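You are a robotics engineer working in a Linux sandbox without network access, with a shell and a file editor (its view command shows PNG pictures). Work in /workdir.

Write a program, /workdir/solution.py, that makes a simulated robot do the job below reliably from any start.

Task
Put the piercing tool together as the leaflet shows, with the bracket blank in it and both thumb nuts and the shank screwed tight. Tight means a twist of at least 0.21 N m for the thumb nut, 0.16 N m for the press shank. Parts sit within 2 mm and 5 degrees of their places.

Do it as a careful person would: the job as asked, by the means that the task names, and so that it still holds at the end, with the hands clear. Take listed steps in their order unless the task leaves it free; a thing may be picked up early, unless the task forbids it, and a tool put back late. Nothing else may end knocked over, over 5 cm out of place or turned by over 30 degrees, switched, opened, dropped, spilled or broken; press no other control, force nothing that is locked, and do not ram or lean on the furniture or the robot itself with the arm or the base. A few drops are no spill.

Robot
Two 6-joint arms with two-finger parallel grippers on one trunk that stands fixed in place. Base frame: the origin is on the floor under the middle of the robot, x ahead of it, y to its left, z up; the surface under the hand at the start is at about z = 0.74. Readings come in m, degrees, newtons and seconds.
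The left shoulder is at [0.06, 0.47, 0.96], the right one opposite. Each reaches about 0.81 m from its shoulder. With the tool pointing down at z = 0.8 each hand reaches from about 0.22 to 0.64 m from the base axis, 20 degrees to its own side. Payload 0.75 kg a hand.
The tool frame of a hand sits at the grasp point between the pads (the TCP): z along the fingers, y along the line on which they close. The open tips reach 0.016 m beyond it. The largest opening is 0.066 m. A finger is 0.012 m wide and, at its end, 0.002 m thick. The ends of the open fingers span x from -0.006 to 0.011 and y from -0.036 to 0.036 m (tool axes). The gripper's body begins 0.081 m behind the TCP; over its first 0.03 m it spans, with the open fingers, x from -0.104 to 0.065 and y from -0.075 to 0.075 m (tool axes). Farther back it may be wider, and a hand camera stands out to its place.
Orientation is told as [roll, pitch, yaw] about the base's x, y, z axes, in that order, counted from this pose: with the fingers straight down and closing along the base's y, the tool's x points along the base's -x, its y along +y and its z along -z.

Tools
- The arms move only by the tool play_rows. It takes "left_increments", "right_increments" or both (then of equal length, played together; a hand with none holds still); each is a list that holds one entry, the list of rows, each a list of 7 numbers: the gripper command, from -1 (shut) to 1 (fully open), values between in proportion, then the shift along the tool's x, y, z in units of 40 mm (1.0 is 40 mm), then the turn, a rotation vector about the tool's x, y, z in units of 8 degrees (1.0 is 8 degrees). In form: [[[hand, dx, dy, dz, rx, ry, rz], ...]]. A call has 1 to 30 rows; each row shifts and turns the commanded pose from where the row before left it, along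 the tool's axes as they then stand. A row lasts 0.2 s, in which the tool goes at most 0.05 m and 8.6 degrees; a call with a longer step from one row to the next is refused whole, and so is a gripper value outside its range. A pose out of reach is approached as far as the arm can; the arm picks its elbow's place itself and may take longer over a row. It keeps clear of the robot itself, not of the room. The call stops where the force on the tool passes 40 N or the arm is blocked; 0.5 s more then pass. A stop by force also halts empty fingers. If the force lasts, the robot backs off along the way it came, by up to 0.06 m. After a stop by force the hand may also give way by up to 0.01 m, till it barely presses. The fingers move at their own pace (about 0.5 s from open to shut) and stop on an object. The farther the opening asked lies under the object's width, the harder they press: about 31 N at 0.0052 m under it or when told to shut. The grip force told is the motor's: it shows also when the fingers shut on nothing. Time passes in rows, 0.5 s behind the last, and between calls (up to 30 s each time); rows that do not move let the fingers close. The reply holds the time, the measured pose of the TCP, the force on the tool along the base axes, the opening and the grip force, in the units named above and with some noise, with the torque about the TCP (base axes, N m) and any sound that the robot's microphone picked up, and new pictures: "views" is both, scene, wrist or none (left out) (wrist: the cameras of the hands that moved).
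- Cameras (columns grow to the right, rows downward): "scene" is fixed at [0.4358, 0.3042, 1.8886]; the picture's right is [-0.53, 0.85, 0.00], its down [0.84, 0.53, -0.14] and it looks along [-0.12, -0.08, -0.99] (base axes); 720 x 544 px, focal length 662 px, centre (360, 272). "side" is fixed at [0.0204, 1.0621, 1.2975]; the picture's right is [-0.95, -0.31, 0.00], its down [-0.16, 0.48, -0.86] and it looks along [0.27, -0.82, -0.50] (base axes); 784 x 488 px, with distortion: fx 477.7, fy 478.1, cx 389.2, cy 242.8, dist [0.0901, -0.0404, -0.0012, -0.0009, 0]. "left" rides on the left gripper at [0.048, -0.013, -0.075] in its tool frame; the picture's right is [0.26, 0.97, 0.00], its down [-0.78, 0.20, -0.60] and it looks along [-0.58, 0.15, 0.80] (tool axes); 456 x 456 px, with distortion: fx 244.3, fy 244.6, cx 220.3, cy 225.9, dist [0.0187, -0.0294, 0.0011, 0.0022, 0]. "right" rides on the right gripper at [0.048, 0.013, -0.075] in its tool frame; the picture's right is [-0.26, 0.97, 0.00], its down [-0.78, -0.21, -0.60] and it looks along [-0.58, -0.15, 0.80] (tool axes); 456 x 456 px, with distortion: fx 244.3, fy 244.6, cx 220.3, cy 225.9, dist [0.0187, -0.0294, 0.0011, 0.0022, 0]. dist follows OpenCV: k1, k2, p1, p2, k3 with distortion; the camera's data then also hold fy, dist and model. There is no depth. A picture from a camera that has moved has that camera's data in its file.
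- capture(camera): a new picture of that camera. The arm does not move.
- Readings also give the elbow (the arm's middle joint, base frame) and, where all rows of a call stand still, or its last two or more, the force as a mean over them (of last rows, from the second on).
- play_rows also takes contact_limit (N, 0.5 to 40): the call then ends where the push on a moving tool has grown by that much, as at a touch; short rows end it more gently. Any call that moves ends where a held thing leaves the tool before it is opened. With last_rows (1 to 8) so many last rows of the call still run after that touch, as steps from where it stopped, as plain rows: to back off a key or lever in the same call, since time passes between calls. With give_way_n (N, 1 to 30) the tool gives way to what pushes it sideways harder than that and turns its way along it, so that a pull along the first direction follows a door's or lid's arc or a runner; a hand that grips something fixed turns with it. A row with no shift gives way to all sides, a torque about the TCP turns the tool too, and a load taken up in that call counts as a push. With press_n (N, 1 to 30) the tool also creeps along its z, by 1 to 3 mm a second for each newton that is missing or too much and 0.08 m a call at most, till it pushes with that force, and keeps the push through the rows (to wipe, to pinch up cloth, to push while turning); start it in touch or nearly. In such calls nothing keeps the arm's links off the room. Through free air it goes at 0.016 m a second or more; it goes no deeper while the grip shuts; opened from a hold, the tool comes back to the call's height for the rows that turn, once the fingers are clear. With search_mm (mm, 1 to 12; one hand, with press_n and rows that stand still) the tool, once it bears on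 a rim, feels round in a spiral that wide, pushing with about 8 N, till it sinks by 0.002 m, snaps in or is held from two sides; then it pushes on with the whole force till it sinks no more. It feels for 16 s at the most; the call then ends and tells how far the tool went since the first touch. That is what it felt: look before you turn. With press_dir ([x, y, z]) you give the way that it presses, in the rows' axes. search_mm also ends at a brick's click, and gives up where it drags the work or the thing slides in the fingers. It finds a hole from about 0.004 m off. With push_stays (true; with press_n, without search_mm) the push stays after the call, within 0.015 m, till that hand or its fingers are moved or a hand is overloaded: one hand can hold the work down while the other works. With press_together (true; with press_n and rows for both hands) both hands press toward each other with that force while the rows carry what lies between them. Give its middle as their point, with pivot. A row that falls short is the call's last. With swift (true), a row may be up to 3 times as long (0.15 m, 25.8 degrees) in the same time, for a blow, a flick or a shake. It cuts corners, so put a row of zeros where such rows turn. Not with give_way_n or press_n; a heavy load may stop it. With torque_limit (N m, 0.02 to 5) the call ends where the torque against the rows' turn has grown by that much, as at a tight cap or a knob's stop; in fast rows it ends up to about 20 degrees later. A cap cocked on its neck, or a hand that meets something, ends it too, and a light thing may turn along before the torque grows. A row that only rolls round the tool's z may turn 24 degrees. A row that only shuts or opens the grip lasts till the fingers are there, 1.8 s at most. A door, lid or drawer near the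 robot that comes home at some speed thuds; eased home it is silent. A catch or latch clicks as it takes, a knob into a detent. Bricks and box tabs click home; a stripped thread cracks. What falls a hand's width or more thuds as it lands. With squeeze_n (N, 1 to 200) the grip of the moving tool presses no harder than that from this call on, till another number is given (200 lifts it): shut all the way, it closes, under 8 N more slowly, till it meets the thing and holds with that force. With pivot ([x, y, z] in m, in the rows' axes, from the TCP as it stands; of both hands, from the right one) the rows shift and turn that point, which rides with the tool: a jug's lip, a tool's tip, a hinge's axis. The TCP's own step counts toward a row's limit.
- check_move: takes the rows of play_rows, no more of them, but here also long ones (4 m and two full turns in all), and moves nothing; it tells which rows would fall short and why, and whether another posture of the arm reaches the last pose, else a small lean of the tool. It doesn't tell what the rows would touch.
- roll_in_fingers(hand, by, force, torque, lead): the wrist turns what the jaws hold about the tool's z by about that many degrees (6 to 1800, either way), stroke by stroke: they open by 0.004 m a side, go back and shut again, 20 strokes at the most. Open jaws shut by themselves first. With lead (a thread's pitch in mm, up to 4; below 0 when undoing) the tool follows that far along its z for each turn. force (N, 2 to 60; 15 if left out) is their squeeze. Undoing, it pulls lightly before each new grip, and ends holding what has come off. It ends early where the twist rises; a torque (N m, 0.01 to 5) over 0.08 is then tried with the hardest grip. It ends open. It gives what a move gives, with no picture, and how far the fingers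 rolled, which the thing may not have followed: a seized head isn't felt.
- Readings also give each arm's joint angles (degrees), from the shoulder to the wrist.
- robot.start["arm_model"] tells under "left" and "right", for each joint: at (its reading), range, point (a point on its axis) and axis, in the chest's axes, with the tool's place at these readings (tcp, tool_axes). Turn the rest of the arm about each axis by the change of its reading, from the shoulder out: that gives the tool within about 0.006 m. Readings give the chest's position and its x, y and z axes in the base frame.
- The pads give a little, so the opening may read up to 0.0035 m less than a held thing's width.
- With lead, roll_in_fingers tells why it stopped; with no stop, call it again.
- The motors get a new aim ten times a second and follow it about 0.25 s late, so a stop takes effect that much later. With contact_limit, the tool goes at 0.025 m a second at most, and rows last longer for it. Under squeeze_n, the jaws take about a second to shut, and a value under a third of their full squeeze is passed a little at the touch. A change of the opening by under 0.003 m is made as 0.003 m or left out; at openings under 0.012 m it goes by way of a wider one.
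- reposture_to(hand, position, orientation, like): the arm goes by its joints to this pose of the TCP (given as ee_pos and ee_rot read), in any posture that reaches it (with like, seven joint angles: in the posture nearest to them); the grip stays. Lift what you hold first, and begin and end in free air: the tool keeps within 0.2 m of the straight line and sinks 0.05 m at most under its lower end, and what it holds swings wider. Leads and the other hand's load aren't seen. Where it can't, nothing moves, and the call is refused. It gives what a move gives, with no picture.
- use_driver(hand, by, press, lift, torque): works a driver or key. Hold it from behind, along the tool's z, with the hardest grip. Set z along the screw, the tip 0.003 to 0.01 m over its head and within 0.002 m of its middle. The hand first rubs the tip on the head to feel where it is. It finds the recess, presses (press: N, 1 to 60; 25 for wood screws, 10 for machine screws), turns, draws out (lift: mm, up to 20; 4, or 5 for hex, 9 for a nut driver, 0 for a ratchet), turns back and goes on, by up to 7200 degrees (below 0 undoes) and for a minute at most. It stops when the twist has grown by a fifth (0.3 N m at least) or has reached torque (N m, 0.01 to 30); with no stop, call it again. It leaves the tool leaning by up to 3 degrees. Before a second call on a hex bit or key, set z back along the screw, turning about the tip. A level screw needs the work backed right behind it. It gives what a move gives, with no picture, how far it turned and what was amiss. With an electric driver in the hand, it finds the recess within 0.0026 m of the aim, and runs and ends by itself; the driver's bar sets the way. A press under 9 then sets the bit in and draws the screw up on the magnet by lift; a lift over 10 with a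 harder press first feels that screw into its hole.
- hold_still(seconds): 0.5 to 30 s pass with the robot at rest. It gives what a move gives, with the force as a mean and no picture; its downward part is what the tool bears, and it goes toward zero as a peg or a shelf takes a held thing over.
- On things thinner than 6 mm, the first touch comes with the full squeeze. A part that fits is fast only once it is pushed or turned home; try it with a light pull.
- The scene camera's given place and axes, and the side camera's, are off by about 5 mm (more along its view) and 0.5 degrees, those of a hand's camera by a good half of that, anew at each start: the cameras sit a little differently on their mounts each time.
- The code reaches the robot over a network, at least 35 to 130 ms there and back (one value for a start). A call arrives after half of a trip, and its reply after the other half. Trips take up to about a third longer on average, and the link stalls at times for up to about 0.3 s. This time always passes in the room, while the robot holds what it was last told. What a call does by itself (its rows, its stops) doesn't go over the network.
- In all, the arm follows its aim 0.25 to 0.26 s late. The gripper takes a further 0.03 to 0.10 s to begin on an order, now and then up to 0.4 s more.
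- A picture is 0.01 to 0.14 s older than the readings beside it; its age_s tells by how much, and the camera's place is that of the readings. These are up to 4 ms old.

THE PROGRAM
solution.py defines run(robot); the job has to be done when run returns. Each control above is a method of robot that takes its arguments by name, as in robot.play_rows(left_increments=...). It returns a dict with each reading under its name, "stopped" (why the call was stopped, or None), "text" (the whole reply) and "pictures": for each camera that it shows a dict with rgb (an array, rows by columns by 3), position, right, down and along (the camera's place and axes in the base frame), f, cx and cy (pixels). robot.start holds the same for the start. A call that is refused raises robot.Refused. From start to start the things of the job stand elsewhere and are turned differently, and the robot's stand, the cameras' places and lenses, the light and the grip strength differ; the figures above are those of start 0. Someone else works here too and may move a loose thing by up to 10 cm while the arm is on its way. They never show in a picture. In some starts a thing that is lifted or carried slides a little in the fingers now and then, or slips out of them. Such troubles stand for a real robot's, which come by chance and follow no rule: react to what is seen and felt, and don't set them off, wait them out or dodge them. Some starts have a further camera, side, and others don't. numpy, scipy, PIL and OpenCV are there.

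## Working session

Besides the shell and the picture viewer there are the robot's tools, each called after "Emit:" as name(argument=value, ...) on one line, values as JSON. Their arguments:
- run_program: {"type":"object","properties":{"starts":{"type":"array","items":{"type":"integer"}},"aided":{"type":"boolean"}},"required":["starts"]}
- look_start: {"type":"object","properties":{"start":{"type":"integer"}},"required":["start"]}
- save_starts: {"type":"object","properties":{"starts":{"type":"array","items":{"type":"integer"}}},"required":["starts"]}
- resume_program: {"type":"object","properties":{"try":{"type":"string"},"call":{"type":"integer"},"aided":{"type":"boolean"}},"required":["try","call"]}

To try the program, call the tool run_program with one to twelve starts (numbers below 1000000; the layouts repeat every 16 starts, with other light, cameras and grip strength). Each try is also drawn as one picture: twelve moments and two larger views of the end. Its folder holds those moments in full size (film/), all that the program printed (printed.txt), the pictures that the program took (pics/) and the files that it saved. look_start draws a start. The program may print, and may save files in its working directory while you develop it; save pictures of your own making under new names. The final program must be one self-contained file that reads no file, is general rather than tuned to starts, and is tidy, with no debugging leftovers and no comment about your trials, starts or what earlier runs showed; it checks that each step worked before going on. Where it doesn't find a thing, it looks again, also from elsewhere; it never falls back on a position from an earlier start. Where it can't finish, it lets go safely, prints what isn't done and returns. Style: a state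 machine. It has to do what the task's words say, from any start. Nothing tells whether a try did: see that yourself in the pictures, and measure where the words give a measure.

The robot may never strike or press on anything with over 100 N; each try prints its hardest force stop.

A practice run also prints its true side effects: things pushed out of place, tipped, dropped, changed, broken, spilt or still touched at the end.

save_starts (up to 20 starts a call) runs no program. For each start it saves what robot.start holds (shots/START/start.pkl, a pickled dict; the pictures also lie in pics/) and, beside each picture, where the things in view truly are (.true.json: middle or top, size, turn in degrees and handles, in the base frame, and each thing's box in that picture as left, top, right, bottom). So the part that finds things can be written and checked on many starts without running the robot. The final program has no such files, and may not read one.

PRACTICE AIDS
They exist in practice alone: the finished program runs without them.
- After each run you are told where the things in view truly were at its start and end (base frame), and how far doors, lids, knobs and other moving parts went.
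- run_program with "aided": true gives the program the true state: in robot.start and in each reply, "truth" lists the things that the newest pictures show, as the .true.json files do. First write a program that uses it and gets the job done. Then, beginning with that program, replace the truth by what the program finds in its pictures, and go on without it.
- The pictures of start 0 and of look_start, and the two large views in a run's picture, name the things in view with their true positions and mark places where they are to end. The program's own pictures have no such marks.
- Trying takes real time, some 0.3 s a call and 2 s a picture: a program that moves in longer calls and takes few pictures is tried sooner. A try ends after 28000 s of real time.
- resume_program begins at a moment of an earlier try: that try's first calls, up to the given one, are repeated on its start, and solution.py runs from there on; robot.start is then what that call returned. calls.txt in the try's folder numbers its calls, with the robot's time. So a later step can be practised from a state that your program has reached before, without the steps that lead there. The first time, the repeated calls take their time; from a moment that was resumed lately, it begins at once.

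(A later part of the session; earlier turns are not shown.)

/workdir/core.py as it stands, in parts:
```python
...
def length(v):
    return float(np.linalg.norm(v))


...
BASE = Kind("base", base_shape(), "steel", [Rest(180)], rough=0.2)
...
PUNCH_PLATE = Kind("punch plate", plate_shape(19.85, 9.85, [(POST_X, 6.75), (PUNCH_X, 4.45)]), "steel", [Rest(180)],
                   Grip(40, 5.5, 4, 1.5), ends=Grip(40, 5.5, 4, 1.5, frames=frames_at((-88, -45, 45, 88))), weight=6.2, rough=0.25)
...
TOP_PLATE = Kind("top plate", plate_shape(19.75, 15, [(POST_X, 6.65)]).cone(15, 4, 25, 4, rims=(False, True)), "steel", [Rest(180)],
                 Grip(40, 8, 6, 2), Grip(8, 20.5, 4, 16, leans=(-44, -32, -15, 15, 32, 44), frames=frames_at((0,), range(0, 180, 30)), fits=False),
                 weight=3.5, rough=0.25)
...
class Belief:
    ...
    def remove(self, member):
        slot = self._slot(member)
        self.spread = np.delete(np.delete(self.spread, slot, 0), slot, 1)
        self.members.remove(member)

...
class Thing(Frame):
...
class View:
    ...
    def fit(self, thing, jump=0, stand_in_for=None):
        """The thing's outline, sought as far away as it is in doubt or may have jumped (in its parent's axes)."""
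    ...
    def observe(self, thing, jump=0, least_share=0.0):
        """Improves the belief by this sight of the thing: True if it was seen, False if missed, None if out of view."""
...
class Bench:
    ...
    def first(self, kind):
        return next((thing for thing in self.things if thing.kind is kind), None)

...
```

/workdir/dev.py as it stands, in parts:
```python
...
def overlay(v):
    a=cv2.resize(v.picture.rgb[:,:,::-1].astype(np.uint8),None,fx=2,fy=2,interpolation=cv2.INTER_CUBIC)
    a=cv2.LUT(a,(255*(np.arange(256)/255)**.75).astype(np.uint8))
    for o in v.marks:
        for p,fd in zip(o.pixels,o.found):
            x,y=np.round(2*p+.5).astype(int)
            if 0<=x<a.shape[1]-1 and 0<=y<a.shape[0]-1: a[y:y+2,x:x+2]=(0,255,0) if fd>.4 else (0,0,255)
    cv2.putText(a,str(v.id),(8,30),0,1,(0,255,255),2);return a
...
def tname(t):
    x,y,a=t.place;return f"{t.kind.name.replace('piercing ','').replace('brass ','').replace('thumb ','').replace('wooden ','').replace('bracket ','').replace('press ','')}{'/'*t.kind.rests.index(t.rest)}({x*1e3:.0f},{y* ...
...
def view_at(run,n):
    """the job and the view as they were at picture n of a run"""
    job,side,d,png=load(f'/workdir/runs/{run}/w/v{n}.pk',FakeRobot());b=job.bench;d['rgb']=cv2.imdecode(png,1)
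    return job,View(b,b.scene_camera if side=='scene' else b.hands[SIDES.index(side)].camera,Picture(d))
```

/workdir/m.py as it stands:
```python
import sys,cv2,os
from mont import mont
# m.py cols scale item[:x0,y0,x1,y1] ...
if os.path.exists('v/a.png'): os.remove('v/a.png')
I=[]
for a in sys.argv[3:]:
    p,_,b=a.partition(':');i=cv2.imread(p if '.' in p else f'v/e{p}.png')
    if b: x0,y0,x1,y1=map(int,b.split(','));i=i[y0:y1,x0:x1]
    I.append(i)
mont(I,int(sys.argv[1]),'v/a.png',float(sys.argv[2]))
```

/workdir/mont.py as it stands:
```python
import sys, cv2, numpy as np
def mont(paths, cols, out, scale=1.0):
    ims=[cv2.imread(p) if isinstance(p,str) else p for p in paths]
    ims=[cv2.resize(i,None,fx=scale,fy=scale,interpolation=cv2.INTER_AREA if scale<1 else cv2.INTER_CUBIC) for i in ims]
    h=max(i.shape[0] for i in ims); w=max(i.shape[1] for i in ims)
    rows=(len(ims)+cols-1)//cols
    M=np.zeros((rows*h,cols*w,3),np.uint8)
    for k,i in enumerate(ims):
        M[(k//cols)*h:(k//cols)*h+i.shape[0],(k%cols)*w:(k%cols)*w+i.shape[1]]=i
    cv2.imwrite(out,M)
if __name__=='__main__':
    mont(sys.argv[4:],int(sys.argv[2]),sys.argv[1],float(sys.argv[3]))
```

```bash
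cd /workdir && grep "STATE\|plan\|PRINT\|survey" runs/037_start49/log.txt | awk '/^\[(19[0-9]|2[0-4][0-9]) /' | cut -c1-150; python m.py 3 1.5 runs/037_start49/w/o297.jpg:290,200,630,540 runs/037_start49/w/o311.jpg:290,200,630,540 runs/037_start49/w/o338.jpg:290,200,630,540
```

```text
[190 341s] STATE take brass spacer on the right cpu 33
[196 347s] STATE lift brass spacer on the right cpu 33
[198 349s] STATE bring brass spacer on the right cpu 33
[199 352s] PRINT Trouble: stopped in row 8 (left hand): the held thing left the tool; the commanded pose is now the measured one
[199 352s] STATE recover brass spacer on the right cpu 34
[202 355s] STATE choose brass spacer on the right cpu 34
[205 362s]    survey205 0.3s + spacer(258,96) - 
[205 362s]    plan spacer(497,50) left lean 10 cost 1.3 stop None
[205 362s]    plan spacer(258,96) left lean 3 cost 0.8 stop None
[205 362s] STATE pick brass spacer on the right cpu 35
[209 373s]    survey209 0.3s + spacer(259,96) - 
[209 373s] STATE choose brass spacer on the right cpu 36
[212 381s]    survey212 0.3s +  - 
[212 381s]    plan spacer(497,50) left lean 10 cost 1.3 stop None
[212 381s]    plan spacer(259,96) left lean 3 cost 0.8 stop None
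[212 381s] STATE pick brass spacer on the right cpu 37
[215 391s]    survey215 0.6s + spacer(258,95) punch/(165,171,-89) - 
[215 391s] STATE choose brass spacer on the right cpu 38
[217 398s]    survey217 0.2s +  - 
[217 398s]    plan spacer(497,50) left lean 10 cost 1.3 stop None
[217 398s]    plan spacer(258,95) left lean 3 cost 0.8 stop None
[217 398s] STATE pick brass spacer on the right cpu 39
[221 409s]    survey221 0.3s + spacer(259,97) - 
[221 409s] STATE choose brass spacer on the right cpu 40
[224 417s]    survey224 0.2s +  - 
[224 417s]    plan spacer(497,50) left lean 10 cost 1.3 stop None
[224 417s]    plan spacer(259,97) left lean -0 cost 0.9 stop None
[224 417s] STATE pick brass spacer on the right cpu 41
[228 429s]    survey228 0.4s + spacer(259,98) - 
[228 429s] STATE choose brass spacer on the right cpu 42
[231 440s]    survey231 0.3s +  - 
[231 440s]    plan spacer(497,50) left lean 10 cost 1.3 stop None
[231 440s]    plan spacer(259,98) left lean -0 cost 0.9 stop None
[231 440s] STATE pick brass spacer on the right cpu 43
[235 451s]    survey235 0.4s + spacer(259,98) - 
[235 451s] STATE choose brass spacer on the right cpu 44
[238 461s]    survey238 0.3s +  - 
[238 461s]    plan spacer(497,50) left lean 10 cost 1.3 stop None
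[238 461s]    plan spacer(259,98) left lean 10 cost 1.1 stop None
[238 461s] STATE pick brass spacer on the right cpu 46
[242 472s]    survey242 0.4s + spacer(258,96) - 
[242 472s] STATE choose brass spacer on the right cpu 47
[245 480s]    survey245 0.3s +  - 
[245 480s]    plan spacer(497,50) left lean 10 cost 1.3 stop None
[245 480s]    plan spacer(258,96) left lean -10 cost 1.4 stop None
[245 480s] STATE pick brass spacer on the right cpu 48
```

View /workdir/v/a.png

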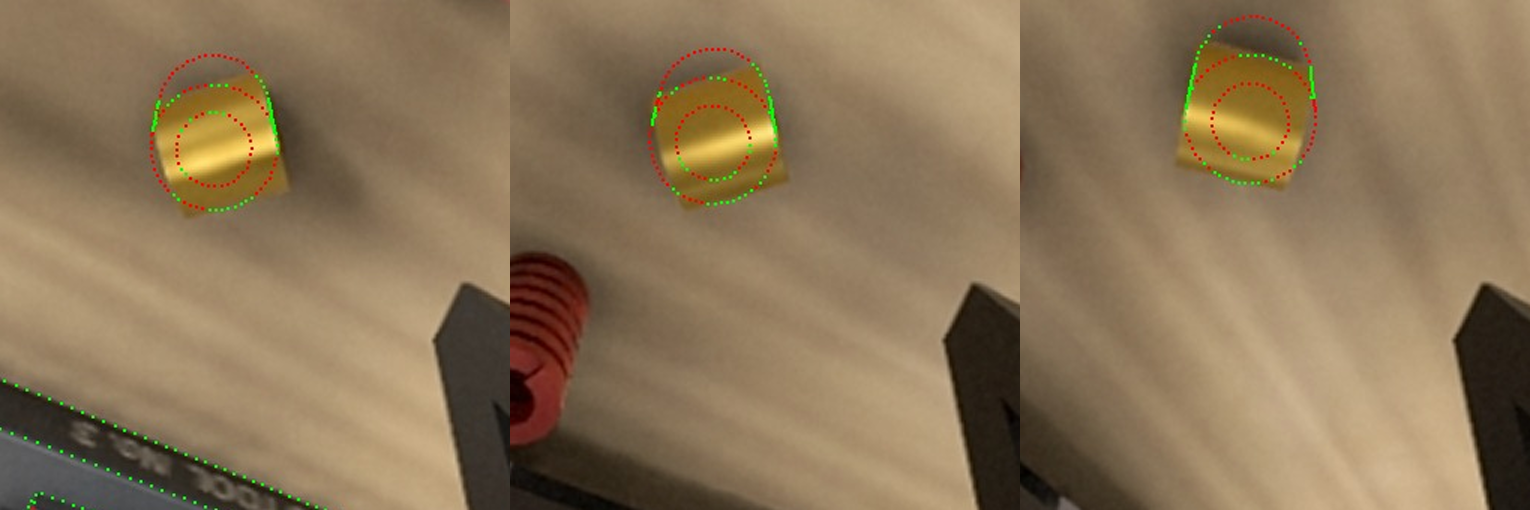

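```bash
cd /workdir && awk '/^\[(3[3-9][0-9]|[45][0-9][0-9]) /' runs/037_start55/log.txt | grep "STATE\|plan\|PRINT\|survey\|see.*spring" | grep -v "STATE \(line\|insert\|push\|release\|lift\|bring\)" | cut -c1-150 | head -50; echo; awk '/^\[(4[0-9][0-9]) /' runs/037_start60/log.txt | grep "STATE\|plan\|PRINT\|survey\|see.*punch plate" | tail -42 | cut -c1-150
```

```text
[332 564s]    see332 die spring True 0.81 n337 d0.7 [-0.2  0.1  0.6  0.4 -0.1  0. ]
[333 566s] PRINT Trouble: stopped in row 5 (left hand): the held thing left the tool; the commanded pose is now the measured one
[333 566s] STATE recover die spring on the right cpu 48
[336 569s] STATE choose die spring on the right cpu 48
[339 576s]    survey339 0.4s + die spring(612,234) - 
[339 576s]    plan die spring(585,145) left lean 10 cost 1.0 stop None
[339 576s]    plan die spring(612,234) left lean 10 cost 1.0 stop None
[339 576s] STATE pick die spring on the right cpu 50
[342 586s]    see342 die spring True 0.47 n300 d0.8 [ 2.8  0.   0.1  0.2 -0.2 -0. ]
[342 586s]    see342 die spring True 0.82 n414 d4.9 [-2.1 -0.4 -0.3 -0.6  1.3 -0. ]
[346 590s] STATE take die spring on the right cpu 50
[349 593s]    see349 die spring False 0.34 n423 d2.5 [ 0.9 -1.1 -1.5 -0.2 -0.1  0. ]
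[349 593s] STATE let_be die spring on the right cpu 50
[350 595s] STATE choose die spring on the right cpu 50
[352 602s]    survey352 0.2s +  - 
[352 602s]    plan die spring(584,145) left lean 10 cost 1.0 stop None
[352 602s]    plan die spring(615,234) left lean 10 cost 1.0 stop None
[352 602s] STATE pick die spring on the right cpu 51
[356 613s]    see356 die spring False 0.40 n294 d0.6 [-2.4  1.1 -0.1 -0.   0.1  0. ]
[356 613s]    survey356 0.3s + die spring/(617,237,14) - 
[356 613s] STATE choose die spring on the right cpu 52
[359 623s]    survey359 0.2s +  - 
[359 623s]    plan die spring(584,145) left lean 10 cost 1.0 stop None
[359 623s]    plan die spring/(617,237,14) None
[359 623s]    plan die spring/(617,237,14) left OTHER lean -110 cost 103.4 stop None
[359 623s] STATE pick die spring on the right cpu 53
[363 635s]    see363 die spring True 0.89 n288 d0.8 [-0.8 -0.  -0.3 -0.   0.1  0. ]
[363 635s]    see363 die spring True 0.69 n272 d1.5 [-0.6  0.3 -0.6 -0.1  0.3 -2.6]
[365 637s] STATE take die spring on the right cpu 54
[368 640s]    see368 die spring True 0.80 n442 d2.1 [-0.4  0.   0.7 -0.1  0.8  0. ]
[376 648s]    see376 die spring True 0.73 n321 d0.3 [ 0.7 -0.  -0.1  0.  -0.3  0. ]
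[378 652s]    see378 die spring True 0.66 n327 d3.1 [ 0.6  0.1 -1.  -0.4 -0.6 -0.1]
[383 656s]    see383 die spring True 0.73 n327 d1.5 [ 0.3 -0.1 -0.4 -0.1 -0.3 -0. ]
[386 660s]    see386 die spring True 0.72 n321 d1.4 [ 0.3 -0.  -0.4 -0.1 -0.2 -0. ]
[399 676s] STATE check die spring on the right cpu 55
[401 684s]    see401 die spring True 0.83 n248 d1.5 [ 1.9 -0.2 -1.2 -0.1  0.6  0. ]
[401 684s] STATE choose die spring on the left cpu 56
[404 692s]    survey404 0.2s +  - 
[404 692s]    plan die spring/(616,237,11) None
[404 692s]    plan die spring/(616,237,11) left OTHER lean -110 cost 103.4 stop None
[404 692s] STATE pick die spring on the left cpu 57
[407 701s]    see407 die spring True 0.77 n294 d2.1 [ 0.1  0.1 -1.8  0.  -0.2  0.1]
[411 706s] STATE slide die spring on the left cpu 57
[413 707s]    see413 die spring True 0.74 n303 d0.4 [ 0.2 -0.2 -0.  -0.  -0.1  0. ]
[424 724s]    survey424 0.2s + die spring/(595,252,-0) - 
[424 724s] STATE choose die spring on the left cpu 57
[426 730s]    survey426 0.2s +  - 
[426 730s]    plan die spring/(595,252,-0) None
[426 730s]    plan die spring/(595,252,-0) left OTHER lean -110 cost 103.5 stop None
[426 730s] STATE pick die spring on the left cpu 58

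[428 761s] STATE pick punch plate cpu 58
[431 770s]    see431 punch plate False 0.31 n991 d4.3 [  3.1 -13.2  -0.4  -0.8  -0.7   0.3]
[431 770s]    survey431 0.5s + shank/(543,-209,-140) punch/(533,-187,37) - 
[431 770s] STATE choose punch plate cpu 59
[433 778s]    survey433 0.6s + die plate(468,-272,41) - 
[433 778s] STATE search punch plate cpu 60
[435 787s]    survey435 1.1s + block(387,-69,93) die plate(524,-221,39) shank/(310,-183,-104) nut(319,-52) - 
[437 791s]    survey437 0.7s + shank/(438,-295,51) nut(426,-238) punch/(421,-286,-135) - 
[439 795s]    survey439 0.2s +  - 
[441 799s]    survey441 0.2s + punch/(279,-124,157) - 
[443 803s]    survey443 0.2s +  - 
[443 803s] STATE choose punch plate cpu 64
[446 811s]    survey446 0.3s +  - 
[446 811s] STATE search punch plate cpu 64
[448 818s]    survey448 0.9s + top plate(494,-248,41) block(386,-70,90) nut(427,-236) punch/(314,-182,-104) - 
[451 829s]    survey451 0.1s +  - 
[453 833s]    survey453 0.1s +  - 
[457 846s]    survey457 0.3s + nut(320,-52) punch/(282,-127,157) - 
[461 861s]    survey461 0.2s +  - 
[464 872s]    survey464 0.2s +  - 
[466 878s]    survey466 0.1s +  - 
[469 889s]    survey469 0.1s +  - 
[471 893s]    survey471 0.1s +  - 
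[473 899s]    survey473 0.2s +  - 
[475 902s]    survey475 0.1s +  - 
[477 909s]    survey477 0.2s +  - 
[480 918s]    survey480 0.1s +  - 
[482 922s]    survey482 0.4s + shank/(460,167,155) - 
[482 922s] STATE choose punch plate cpu 72
[484 928s]    survey484 0.3s +  - shank/(460,167,155)
[484 928s] STATE search punch plate cpu 72
[484 928s] STATE choose punch plate cpu 72
[485 928s]    survey485 0.3s +  - 
[485 928s]    plan punch plate(494,-248,41) right lean 15 cost 6.1 stop (0, array([281.,  64.,  90.]))
[485 928s] STATE pick punch plate cpu 73
[488 937s] STATE choose punch plate cpu 73
[490 943s]    survey490 0.3s +  - 
[490 943s] STATE search punch plate cpu 74
[490 943s] STATE give_up punch plate cpu 74
[490 943s] STATE finish punch plate cpu 74
[490 943s] STATE report punch plate cpu 74
[490 943s] PRINT Not done: punch plate, piercing punch on the right, piercing punch on the left, top plate, thumb nut on the right, thumb nut on the l
```

```bash
cd /workdir && grep "survey\|punch plate" runs/037_start60/log.txt | grep -v "see\|+  - $" | head -12 | cut -c1-460; grep "see.*punch plate" runs/037_start60/log.txt | head -8|cut -c1-150; ls runs/037_start60/w/o*.jpg | head -12 | tr '\n' ' '; python m.py 2 0.5 runs/037_start60/w/o433.jpg runs/037_start60/w/o484.jpg
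```

```text
[6 14s]    survey6 6.4s + leaflet(588,114,-80) base(383,152,-90) top plate(573,-228,41) punch plate(546,501,91) die plate(250,209,133) block(388,-78,91) blank(247,397,86) shank/(308,-193,-104) nut(431,-247) nut(321,-63) die spring(459,421) die spring(362,327) spacer(443,553) spacer(395,400) punch/(279,-135,157) die bush(211,593) die bush(310,383) die bush(423,-48) - 
[25 87s]    survey25 3.6s + top plate(570,-217,41) punch plate(544,510,91) die plate(249,218,133) block(386,-67,91) blank(245,405,86) shank/(308,-182,-104) nut(318,-53) nut(427,-235) die spring(457,429) die spring(360,334) spacer(440,561) spacer(391,408) punch/(279,-126,157) die bush(209,600) die bush(308,389) die bush/(420,-40,36) - 
[35 128s]    survey35 0.3s + die bush(307,389) - 
[37 132s]    survey37 0.3s + die bush(208,598) - 
[420 742s] STATE choose punch plate cpu 55
[422 748s]    plan punch plate(542,508,91) left lean 3 cost 0.4 stop None
[422 748s] STATE pick punch plate cpu 56
[425 756s] STATE choose punch plate cpu 56
[427 761s] STATE search punch plate cpu 57
[427 761s] STATE choose punch plate cpu 57
[428 761s]    plan punch plate(570,-217,41) right lean -20 cost 6.3 stop (0, array([281.,  64.,  90.]))
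[428 761s] STATE pick punch plate cpu 58
[250 479s]    see250 punch plate True 0.97 n548 d2.6 [-1.7 -1.5  1.3  0.1 -0.5  0.4]
[300 556s]    see300 punch plate True 0.97 n382 d1.2 [ 0.4 -0.4  0.3 -0.  -0.1  0.2]
[339 618s]    see339 punch plate True 0.94 n659 d3.6 [ 0.9 -0.2  2.   0.2 -0.3  0.1]
[431 770s]    see431 punch plate False 0.31 n991 d4.3 [  3.1 -13.2  -0.4  -0.8  -0.7   0.3]
runs/037_start60/w/o101.jpg runs/037_start60/w/o104.jpg runs/037_start60/w/o106.jpg runs/037_start60/w/o112.jpg runs/037_start60/w/o12.jpg runs/037_start60/w/o120.jpg runs/037_start60/w/o126.jpg runs/037_start60/w/o129.jpg runs/037_start60/w/o132.jpg runs/037_start60/w/o14.jpg runs/037_start60/w/o140.jpg runs/037_start60/w/o144.jpg 
```

View /workdir/v/a.png

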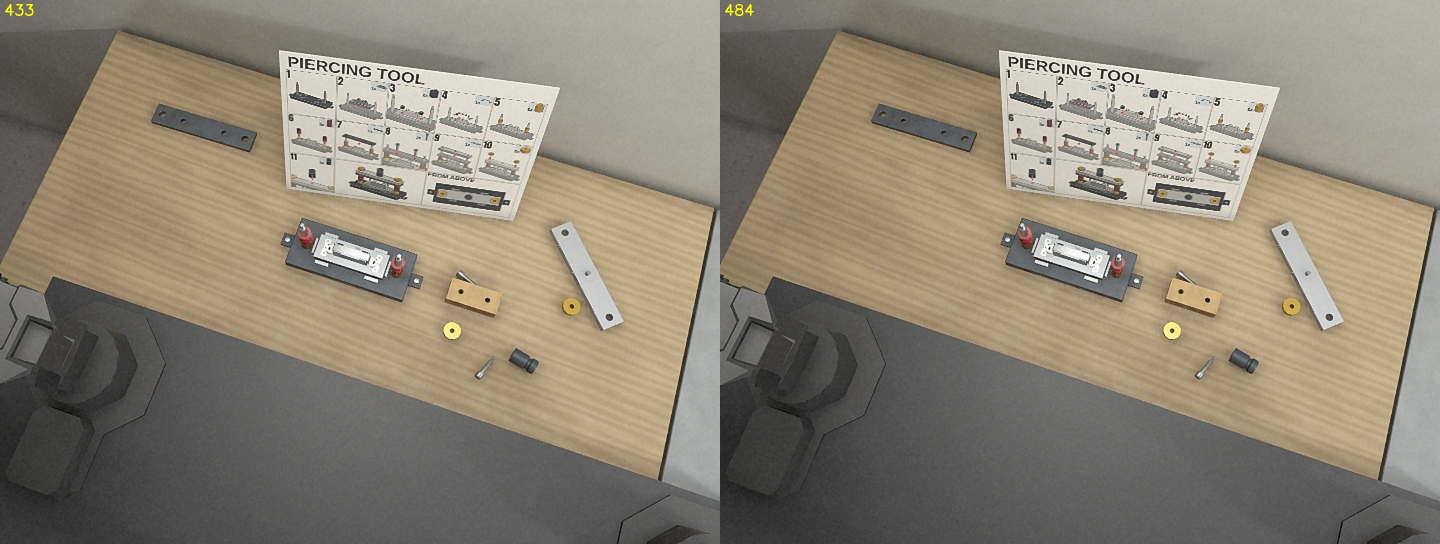

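```bash
cd /workdir && cat src/s50_table.py src/s35_fit.py
```

```text
# ------------------------------------------------------------------ finding things on the table

CELL = 2 * MM
MAP_CORNER, MAP_SIZE = np.array([-0.1, -0.9]), (560, 950)  # rows run along x, columns along y
MAP_POINTS = np.dstack([*np.meshgrid(*[c + CELL * np.arange(n) for c, n in zip(MAP_CORNER, MAP_SIZE)], indexing="ij"),
                        np.full(MAP_SIZE, TABLE)]).astype(np.float32)


def disc(radius):
    size = 2 * int(round(radius / CELL)) + 1
    return cv2.getStructuringElement(cv2.MORPH_ELLIPSE, (size, size))


def fill_hull(image, cells, value=1):
    """Fills the convex hull of (row, column) points, given with fractions."""
    hull = cv2.convexHull(np.round(np.clip(cells[:, ::-1], -8000, 8000) * 16).astype(np.int32))
    cv2.fillConvexPoly(image, hull, value, cv2.LINE_8, 4)


def ramp(values, low, high):
    return np.clip((values - low) / (high - low), 0, 1).astype(np.float32)


class Find:
    """A kind of thing that may rest at a place, with how well its silhouette explains what is seen there."""

    def __init__(self, kind, rest, place, gain, likeness):
        self.kind, self.rest, self.place, self.gain, self.likeness = kind, rest, place, gain, likeness
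        self.pose = rest.at(*place)


class TableView:
    """A picture laid out on the table's plane, with a measure of what is not bare wood."""

    def __init__(self, picture, camera, screens):
        self.eye = camera[:3, 3]
        seen = carry(inverse(camera), MAP_POINTS)
        pixels = picture.project(seen)
        sharp = (np.linalg.norm(seen, axis=2) * np.sqrt(np.linalg.norm(seen, axis=2) / (self.eye[2] - TABLE))
                 < 3.4 * MM * picture.focal[0])
        self.known = picture.covers(pixels) & (seen[..., 2] > 0.02) & sharp
        for shape, T, margin in screens:
            self.known &= ~self.silhouette(shape, T, margin)
        self.in_sight = self.known.copy()
        logs = np.log(picture.sample(cv2.GaussianBlur(picture.rgb, (0, 0), 0.8), pixels) + 8)
        warmth, greenness = logs[..., 0] - logs[..., 2], 2 * logs[..., 1] - logs[..., 0] - logs[..., 2]
        x, y = MAP_POINTS[..., 0], MAP_POINTS[..., 1]
        middle = self.known & (x > 0.2) & (x < 0.75) & (y > -0.4) & (y < 0.7)
        if middle.sum() < 500:
            middle = np.ones(MAP_SIZE, bool)
        wood = middle & (warmth > np.percentile(warmth[middle], 80) - 0.15)
        warmth, greenness = warmth - np.median(warmth[wood]), greenness - np.median(greenness[wood])
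        self.wood = self._largest_areas(self.known & (np.abs(warmth) < 0.12) & (np.abs(greenness) < 0.09))
        top = np.zeros(MAP_SIZE, np.uint8)
        if self.wood.any():
            fill_hull(top, np.argwhere(self.wood & ~ndimage.binary_erosion(self.wood)))
        self.top = top > 0
        self.known &= cv2.erode(top, disc(4 * MM)) > 0
        light, weight = logs.mean(2), self.wood.astype(np.float32)
        near = [cv2.blur(m, (17, 17)) + 0.01 * cv2.blur(m, (81, 81)) for m in (light * weight, weight)]
        self.light = light - near[0] / np.maximum(near[1], 1e-6)
        glare = ramp(logs[..., 0], np.log(235), np.log(255))
        brass, red = ramp(greenness + 0.12 * glare, 0.09, 0.22), ramp(-greenness, 0.25, 0.5)
        self.matter = np.max([ramp(-warmth, 0.07, 0.27), ramp(-self.light, 0.35, 0.7), ramp(self.light, 0.2, 0.45), brass, red], 0)
        blinding = ramp(logs.min(2), np.log(205), np.log(240))  # either metal may mirror the lamp
        self.colours = {"brass": np.maximum(brass, blinding), "yellow": brass, "red": red,
                        "steel": np.clip(self.matter - brass - red, 0, 1), "orange": ramp(warmth, 0.05, 0.12) * (1 - brass) * (1 - red)}

    @staticmethod
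    def _largest_areas(mask):
        _, labels, stats, _ = cv2.connectedComponentsWithStats(cv2.morphologyEx(mask.astype(np.uint8), cv2.MORPH_OPEN, disc(4 * MM)))
        return (labels > 0) & (stats[labels, cv2.CC_STAT_AREA] * CELL ** 2 > 0.004)

    def _cast(self, shape, T):
        """For each solid, the cells on which its corners fall as seen from the eye."""
        for corners, _ in shape.solids:
            points = carry(T, corners)
            stretch = (self.eye[2] - TABLE) / np.maximum(self.eye[2] - points[:, 2:], 4 * MM)
            yield (self.eye[:2] + (points[:, :2] - self.eye[:2]) * stretch - MAP_CORNER) / CELL

    def silhouette(self, shape, T, margin=0.0):
        mask = np.zeros(MAP_SIZE, np.uint8)
        for cells in self._cast(shape, T):
            fill_hull(mask, cells)
        return (cv2.dilate(mask, disc(margin)) if margin else mask) > 0

    def _template(self, shape, T):
        """The softened silhouette with a border, and the cell at which it begins."""
        solids = list(self._cast(shape, T))
        cells = np.vstack(solids)
        low = np.maximum(np.floor(cells.min(0)).astype(int) - 5, -200)
        size = np.minimum(np.ceil(cells.max(0)).astype(int) + 6, np.array(MAP_SIZE) + 200) - low
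        fine = 3 if size.max() < 150 else 1
        mask = np.zeros(np.maximum(size, 1) * fine, np.float32)
        for cells in solids:
            fill_hull(mask, (cells - low + 0.5) * fine - 0.5)
        mask = cv2.resize(mask, None, fx=1 / fine, fy=1 / fine, interpolation=cv2.INTER_AREA)
        return cv2.GaussianBlur(mask, (0, 0), 0.6), low

    @staticmethod
    def _window(image, low, size):
        return cv2.warpAffine(image, np.array([[1.0, 0, -low[1]], [0, 1.0, -low[0]]]), (int(size[1]), int(size[0])),
                              flags=cv2.INTER_NEAREST)

    def match(self, kind, rest, place, reach, yaws, free):
        """The best place for kind within reach of place, judged on the free cells; None if nothing there is like it."""
        weight = free.astype(np.float32)
        matter = (self.colours["orange"] if kind.colour == "orange" else self.matter) * weight
        least_seen, slack, best = 0.12 if kind is LEAFLET else 0.62, np.ceil(np.ones(2) * reach / CELL).astype(int), None
        for yaw in yaws:
            template, low = self._template(kind.shape, rest.at(place[0], place[1], yaw))
            window = low - slack, np.array(template.shape) + 2 * slack
            overlap = cv2.matchTemplate(self._window(matter, *window), template, cv2.TM_CCORR)
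            energy = np.maximum(cv2.matchTemplate(self._window(weight, *window), template ** 2, cv2.TM_CCORR), 1e-3)
            seen = energy / max((template ** 2).sum(), 1e-3)
            gain = np.where(seen > least_seen, overlap ** 2 / energy * (1 if kind is LEAFLET else np.sqrt(seen)), 0)
            step = np.array(np.unravel_index(gain.argmax(), gain.shape))
            if gain.max() > (best[0] if best else 0):
                best = gain.max(), yaw, step - slack, template, low, overlap[tuple(step)], energy[tuple(step)]
        if best is None:
            return None
        gain, yaw, step, template, low, overlap, energy = best
        around = self._window(matter, low + step, template.shape) * cv2.dilate((template > 0.5).astype(np.uint8), disc(8 * MM))
        likeness = overlap / np.sqrt(energy * (around ** 2).sum() + 1e-6)
        share, yellow = ((self._window(self.colours[name] * weight, low + step, template.shape) * template).sum() / overlap
                         for name in (kind.colour, "yellow"))
        if overlap < (0.4 if energy < 250 else 0.6) * energy or likeness < 0.72:
            return None
        if share < (0.2 if kind.colour == "brass" else 0.4) or (kind.colour == "steel" and kind is not LEAFLET and yellow > 0.15):
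            return None
        return Find(kind, rest, (*(np.array(place[:2]) + step * CELL), yaw), gain * rest.odds, likeness)

    def match_all_ways(self, kind, rest, place, reach, free):
        stride = np.clip(4 * MM / kind.shape.radius, 4 * DEG, 12 * DEG)
        yaws = np.arange(-125, -54, 5) * DEG if kind is LEAFLET else np.arange(0, rest.period + 1e-6, stride)
        find = self.match(kind, rest, place, reach, yaws, free)
        for _ in range(2):
            if find:
                yaws = find.place[2] + (np.linspace(-1, 1, 7) * stride if rest.period else np.zeros(1))
                find = self.match(kind, rest, find.place, 0.15 * kind.shape.radius + 4 * MM, yaws, free)
        return find

    def search(self, kinds, free):
        """What rests on the free cells: of the kinds, those that explain the patches there best."""
        finds, free, tried = [], free.copy(), {}
        for _ in range(3):
            rivals = []
            for colour in sorted({kind.colour for kind in kinds}):
                patches = cv2.morphologyEx(((self.colours[colour] > 0.4) & free).astype(np.uint8), cv2.MORPH_CLOSE, disc(2 * MM))
                for column, row, columns, rows, area in cv2.connectedComponentsWithStats(patches)[2][1:]:
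                    key = colour, column, row, columns, rows, area
                    if area >= 14 and key not in tried:
                        tried[key] = self._explain([k for k in kinds if k.colour == colour], key, free)
                        rivals += tried[key]
            for find in sorted(rivals, key=lambda rival: -rival.gain):
                cells = self.silhouette(find.kind.shape, find.pose)
                if find.kind is LEAFLET:
                    fits = all(other.kind is not LEAFLET for other in finds)
                else:
                    fits = (free & cells).sum() > 0.7 * (self.known & cells).sum() and (
                        find.kind.shape.radius > 40 * MM or self.shows(find.kind.shape, find.pose, 0.55 if find.likeness > 0.9 else 0.85))
                if fits:
                    finds.append(find)
                    free &= ~self.silhouette(find.kind.shape, find.pose, 12 * MM if find.kind is LEAFLET else 4 * MM)
        return finds

    def _explain(self, kinds, patch, free):
        _, column, row, columns, rows, area = patch
        middle = MAP_CORNER + CELL * np.array([row + rows / 2, column + columns / 2])
        finds = []
        for kind in kinds:
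            for rest in [rest for rest in kind.rests if rest.odds]:
                height = carry(rest.pose, kind.shape.middle)[2] * (kind is not LEAFLET)
                place = middle + (self.eye[:2] - middle) * min(height / (self.eye[2] - TABLE), 0.8)
                size = self._template(kind.shape, rest.at(*place, -90 * DEG))[0].sum()
                if (0.1 if kind is LEAFLET else 0.3) * size < area < 14 * size:
                    reach = CELL * np.array([rows, columns]) / 2 + 0.25 * kind.shape.radius
                    finds.append(self.match_all_ways(kind, rest, place, reach, free))
        return [find for find in finds if find]

    def shows(self, shape, T, share=0.85):
        """Whether that share of a thing there, with the table round it, would be in plain view."""
        cells = self.silhouette(shape, T, 6 * MM)
        return (cells & self.known).sum() > share * cells.sum()

    def bare(self, shape, T, reach):
        """Whether nothing within reach of there fills such a thing's silhouette."""
        template, low = self._template(shape, T)
        slack = int(reach / CELL)
        matter = np.maximum(self.matter, self.colours["orange"])
        window = self._window(np.where(self.known, matter, np.float32(0.5)), low - slack, np.array(template.shape) + 2 * slack)
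        return cv2.matchTemplate(window, template, cv2.TM_CCORR).max() < 0.3 * (template ** 2).sum()

    def lightness(self, shape, T):
        cells = self.silhouette(shape, T) & self.known
        return float(np.median(self.light[cells])) if cells.any() else 0.0


# ------------------------------------------------------------------ fitting a shape's edges to a picture

class Outline:
    """The edges that a shape at the pose T (camera's frame) should show, with their motion in the picture."""

    def __init__(self, picture, shape, T, hidden):
        self.picture, self.shape = picture, shape
        eye = inverse(T)[:3, 3]
        points, tangents = shape.edges(eye)
        seen = carry(T, points)
        keep = np.nonzero((seen[:, 2] > 15 * MM) & picture.covers(picture.project(seen), 4))[0]
        keep = keep[~shape.hides(points[keep], eye)]
        keep = keep[~hidden(seen[keep])]
        self.points, self.tangents = points[keep], tangents[keep]
        self.move_to(T)
        self.in_view = self.spans.sum() >= 20

    def move_to(self, T):
        self.pose = T
        seen = carry(T, self.points)
        self.pixels = self.picture.project(seen)
        slopes = np.stack([self.picture.project(seen + 1e-5 * axis) - self.pixels for axis in np.eye(3)], 2) / 1e-5
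        run = np.einsum("nij,nj->ni", slopes, self.tangents @ T[:3, :3].T) * self.shape.spacing * MM
        self.spans = np.linalg.norm(run, axis=1) + 1e-9
        self.normals = run[:, ::-1] * [-1, 1] / self.spans[:, None]
        self.motion = np.concatenate([slopes, np.cross((seen - T[:3, 3])[:, None], slopes)], 2)
        self.across = np.einsum("ni,nij->nj", self.normals, self.motion)

    def likely_steps(self, root, count):
        """The best distinct steps of a grid over the spread root @ root.T, and whether that grid was coarse."""
        picks = np.searchsorted(np.cumsum(self.spans), (np.arange(110) + 0.5) / 110 * self.spans.sum())
        _, sizes, ways = np.linalg.svd(self.across[picks] @ root / np.sqrt(len(picks)), full_matrices=False)
        stride = 0.9
        while np.prod(2 * np.floor(3.2 * sizes / stride) + 1) > 40000:
            stride *= 1.1
        reach = np.floor(3.2 * sizes / stride)
        grid = np.stack(np.meshgrid(*[np.arange(-n, n + 1) for n in reach]), -1).reshape(-1, 6)
        steps = grid * stride / np.maximum(sizes, 1e-9)
        inside = (steps ** 2).sum(1) < 3.6 ** 2
        grid, steps = grid[inside], steps[inside] @ ways
        shifts = (steps.astype(np.float32) @ (self.motion[picks] @ root).reshape(-1, 6).T.astype(np.float32))
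        spots = (shifts + (self.pixels[picks].ravel() + 0.5).astype(np.float32)).astype(np.int32)
        turn = np.round(np.arctan2(self.normals[picks, 1], self.normals[picks, 0]) / (np.pi / 8)).astype(int) % 8
        merit = self.picture.ridges(self.shape.shading)[
            turn, spots[:, 1::2].clip(0, self.picture.height - 1), spots[:, ::2].clip(0, self.picture.width - 1)].mean(1)
        merit -= 0.005 * (steps ** 2).sum(1)
        best = []
        while len(best) < count and merit.max() > max(0.05, 0.75 * (best[0][0] if best else 0)):
            k = merit.argmax()
            best.append((merit[k], steps[k]))
            merit[((grid - grid[k]) ** 2).sum(1) * stride ** 2 < 4] = -1
        return [step for _, step in best] or [np.zeros(6)], stride > 1.3

    def settle(self, expected, root, reaches):
        """Moves the pose onto the picture's edges; sets share, the part of the outline that was found."""
        for reach in reaches:
            offsets, sure = self.picture.nearest_edges(self.pixels, self.normals, reach, self.shape.shading)
            weights = sure * np.minimum(self.spans / 4, 1) / 0.35 ** 2 / (1 + (offsets / (0.4 * reach)) ** 2) ** 2
            self.information = self.across.T @ (self.across * weights[:, None])
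            self.pull = self.across.T @ (weights * offsets) + self.information @ between(expected, self.pose)
            self.deviation = np.linalg.solve(np.eye(6) + root.T @ self.information @ root, root.T @ self.pull)
            self.found = sure * np.exp(-0.5 * (offsets / 0.8) ** 2)
            self.move_to(nudged(expected, root @ self.deviation))
        self.share = float(self.found @ self.spans / self.spans.sum())
        self.merit = self.share - 0.004 * self.deviation @ self.deviation
        return self

    @property
    def explained(self):
        """About how many pixels of the picture's edges it accounts for; edges that fall together count once."""
        mask, half = np.zeros((self.picture.height, self.picture.width), np.uint8), self.normals[:, ::-1] * [0.5, -0.5] * self.spans[:, None]
        strokes = np.stack([self.pixels - half, self.pixels + half], 1)[self.found > 0.4]
        cv2.polylines(mask, np.round(16 * strokes).astype(np.int32), False, 1, 3, cv2.LINE_8, 4)
        return mask.sum() / 5


def fit_outline(picture, shape, expected, spread, hidden):
    """The outline that fits best near the expected pose, or None where too little of it is in view."""
    values, vectors = np.linalg.eigh(spread)
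    root = vectors * np.sqrt(np.maximum(values, 0))

    def settled(T, reaches):
        outline = Outline(picture, shape, T, hidden)
        return outline.settle(expected, root, reaches) if outline.in_view else None

    centre, best = Outline(picture, shape, expected, hidden), None
    for scale in (1.0, 0.3):
        if not centre.in_view:
            break
        steps, coarse = centre.likely_steps(scale * root, 4)
        rivals = [settled(nudged(centre.pose, scale * root @ step), (3, 2, 2, 1.5)) for step in steps] + [best]
        centre = best = max(filter(None, rivals), key=lambda outline: outline.merit, default=None)
        if best is None or not coarse:
            break
    return best and settled(best.pose, (2, 1.5, 1.5))
```

```bash
cd /workdir && grep -h -B3 "PRINT Trouble.*left the tool" runs/0*/log.txt | grep -v "^--" | grep "move\|STATE" | cut -c1-110 | tail -32; cat > t_x.py <<'E'
from dev import *
job,v=view_at('037_start60',425);b=job.bench;t=job.leg.thing
v.observe(b.first(BASE));print(tname(t))
x,y,yaw=t.place;I=[]
for kind in (PUNCH_PLATE,TOP_PLATE):
    r=Thing(b.room,kind,kind.rests[0],(x,y,yaw),4,5);o=v.fit(r,stand_in_for=t);b.belief.remove(r)
    print(kind.name,o.share,o.merit,o.explained,length(o.deviation));v.marks=[o];cv2.imwrite(f'v/x{kind.name[0]}.png',overlay(v))
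E
python t_x.py; python m.py 2 0.7 v/xp.png v/xt.png
```

```text
[982 1510s] STATE set_down die plate cpu 91
[983 1516s]    move l 210.7 off [-1.5 -3.   5.5  0.2  0.2  0.2] F [ 1.3 -0.2  1.1] b [-0.2 -0.   0.2  0.4 -0.4
[814 1231s] STATE set_down thumb nut on the left cpu 66
[815 1235s]    move l 322.1 off [-0.9 -0.4  2.9 -0.1 -0.1 -0.1] F [1.1 0.2 0.7] b [ 0.1  0.2  0.  -0.2  0.3  0
[148 279s] STATE bring bracket blank cpu 33
[149 282s]    move l 495.0 off [ 29.7 302.2  80.3   1.9   0.9  -9.7] F [-0.6  0.3 -0.2] b [-0.1  0.4 -0.6 -0.1
[932 1468s]    move l 30.1 off [ -2.2  -0.6 -10.4  -0.5   0.   -0. ] F [ 1.  -1.3 -1.3] b [ 0.2  0.6 -1.6 -0.2
[798 1230s] STATE set_down thumb nut on the left cpu 62
[799 1233s]    move r 98.6 off [-1.9 -3.7 16.3 -0.6  0.   0.3] F [0.6 0.7 1.4] b [ 0.2  0.1 -0.1  0.   0.1  0.
[198 349s] STATE bring brass spacer on the right cpu 33
[199 352s]    move l 181.8 off [-22.2  23.2  48.3  -0.8  -1.3  -0.4] F [-0.4  0.5  0.2] b [ 0.5  0.1 -0.4 -0.1
[69 163s] STATE bring die plate cpu 22
[70 166s]    move l 296.3 off [  5.7 218.7  90.    1.4  -2.3 -54.7] F [ 0.1  0.  -0.1] b [ 0.  -0.1 -0.  -0.1 
[332 564s] STATE bring die spring on the right cpu 48
[333 566s]    move l 213.2 off [  98.2  147.7  -32.     0.9   -1.6 -113. ] F [ 0.6 -0.8 -2. ] b [ 0.1  0.1 -0.
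[643 1066s]    move r 7.8 off [-2.6  0.   8.4  0.1 -0.1  0.7] F [ 0.4 -0.6 -1.2] b [ 0.1  0.6  0.9  0.4 -1.1 -
[644 1066s]    move r 9.0 off [-2.2 -0.1 15.5  0.3 -0.7  0.7] F [ 1.8  2.1 -1.8] b [ 0.1  0.6  0.9  0.4 -1.1 -
punch plate(542,508,91)
punch plate 0.8551450748399505 0.8147016913373386 769.0 3.1797556314366298
top plate 0.8514650965167242 0.8206983868264326 679.6 2.7733873553063066
```

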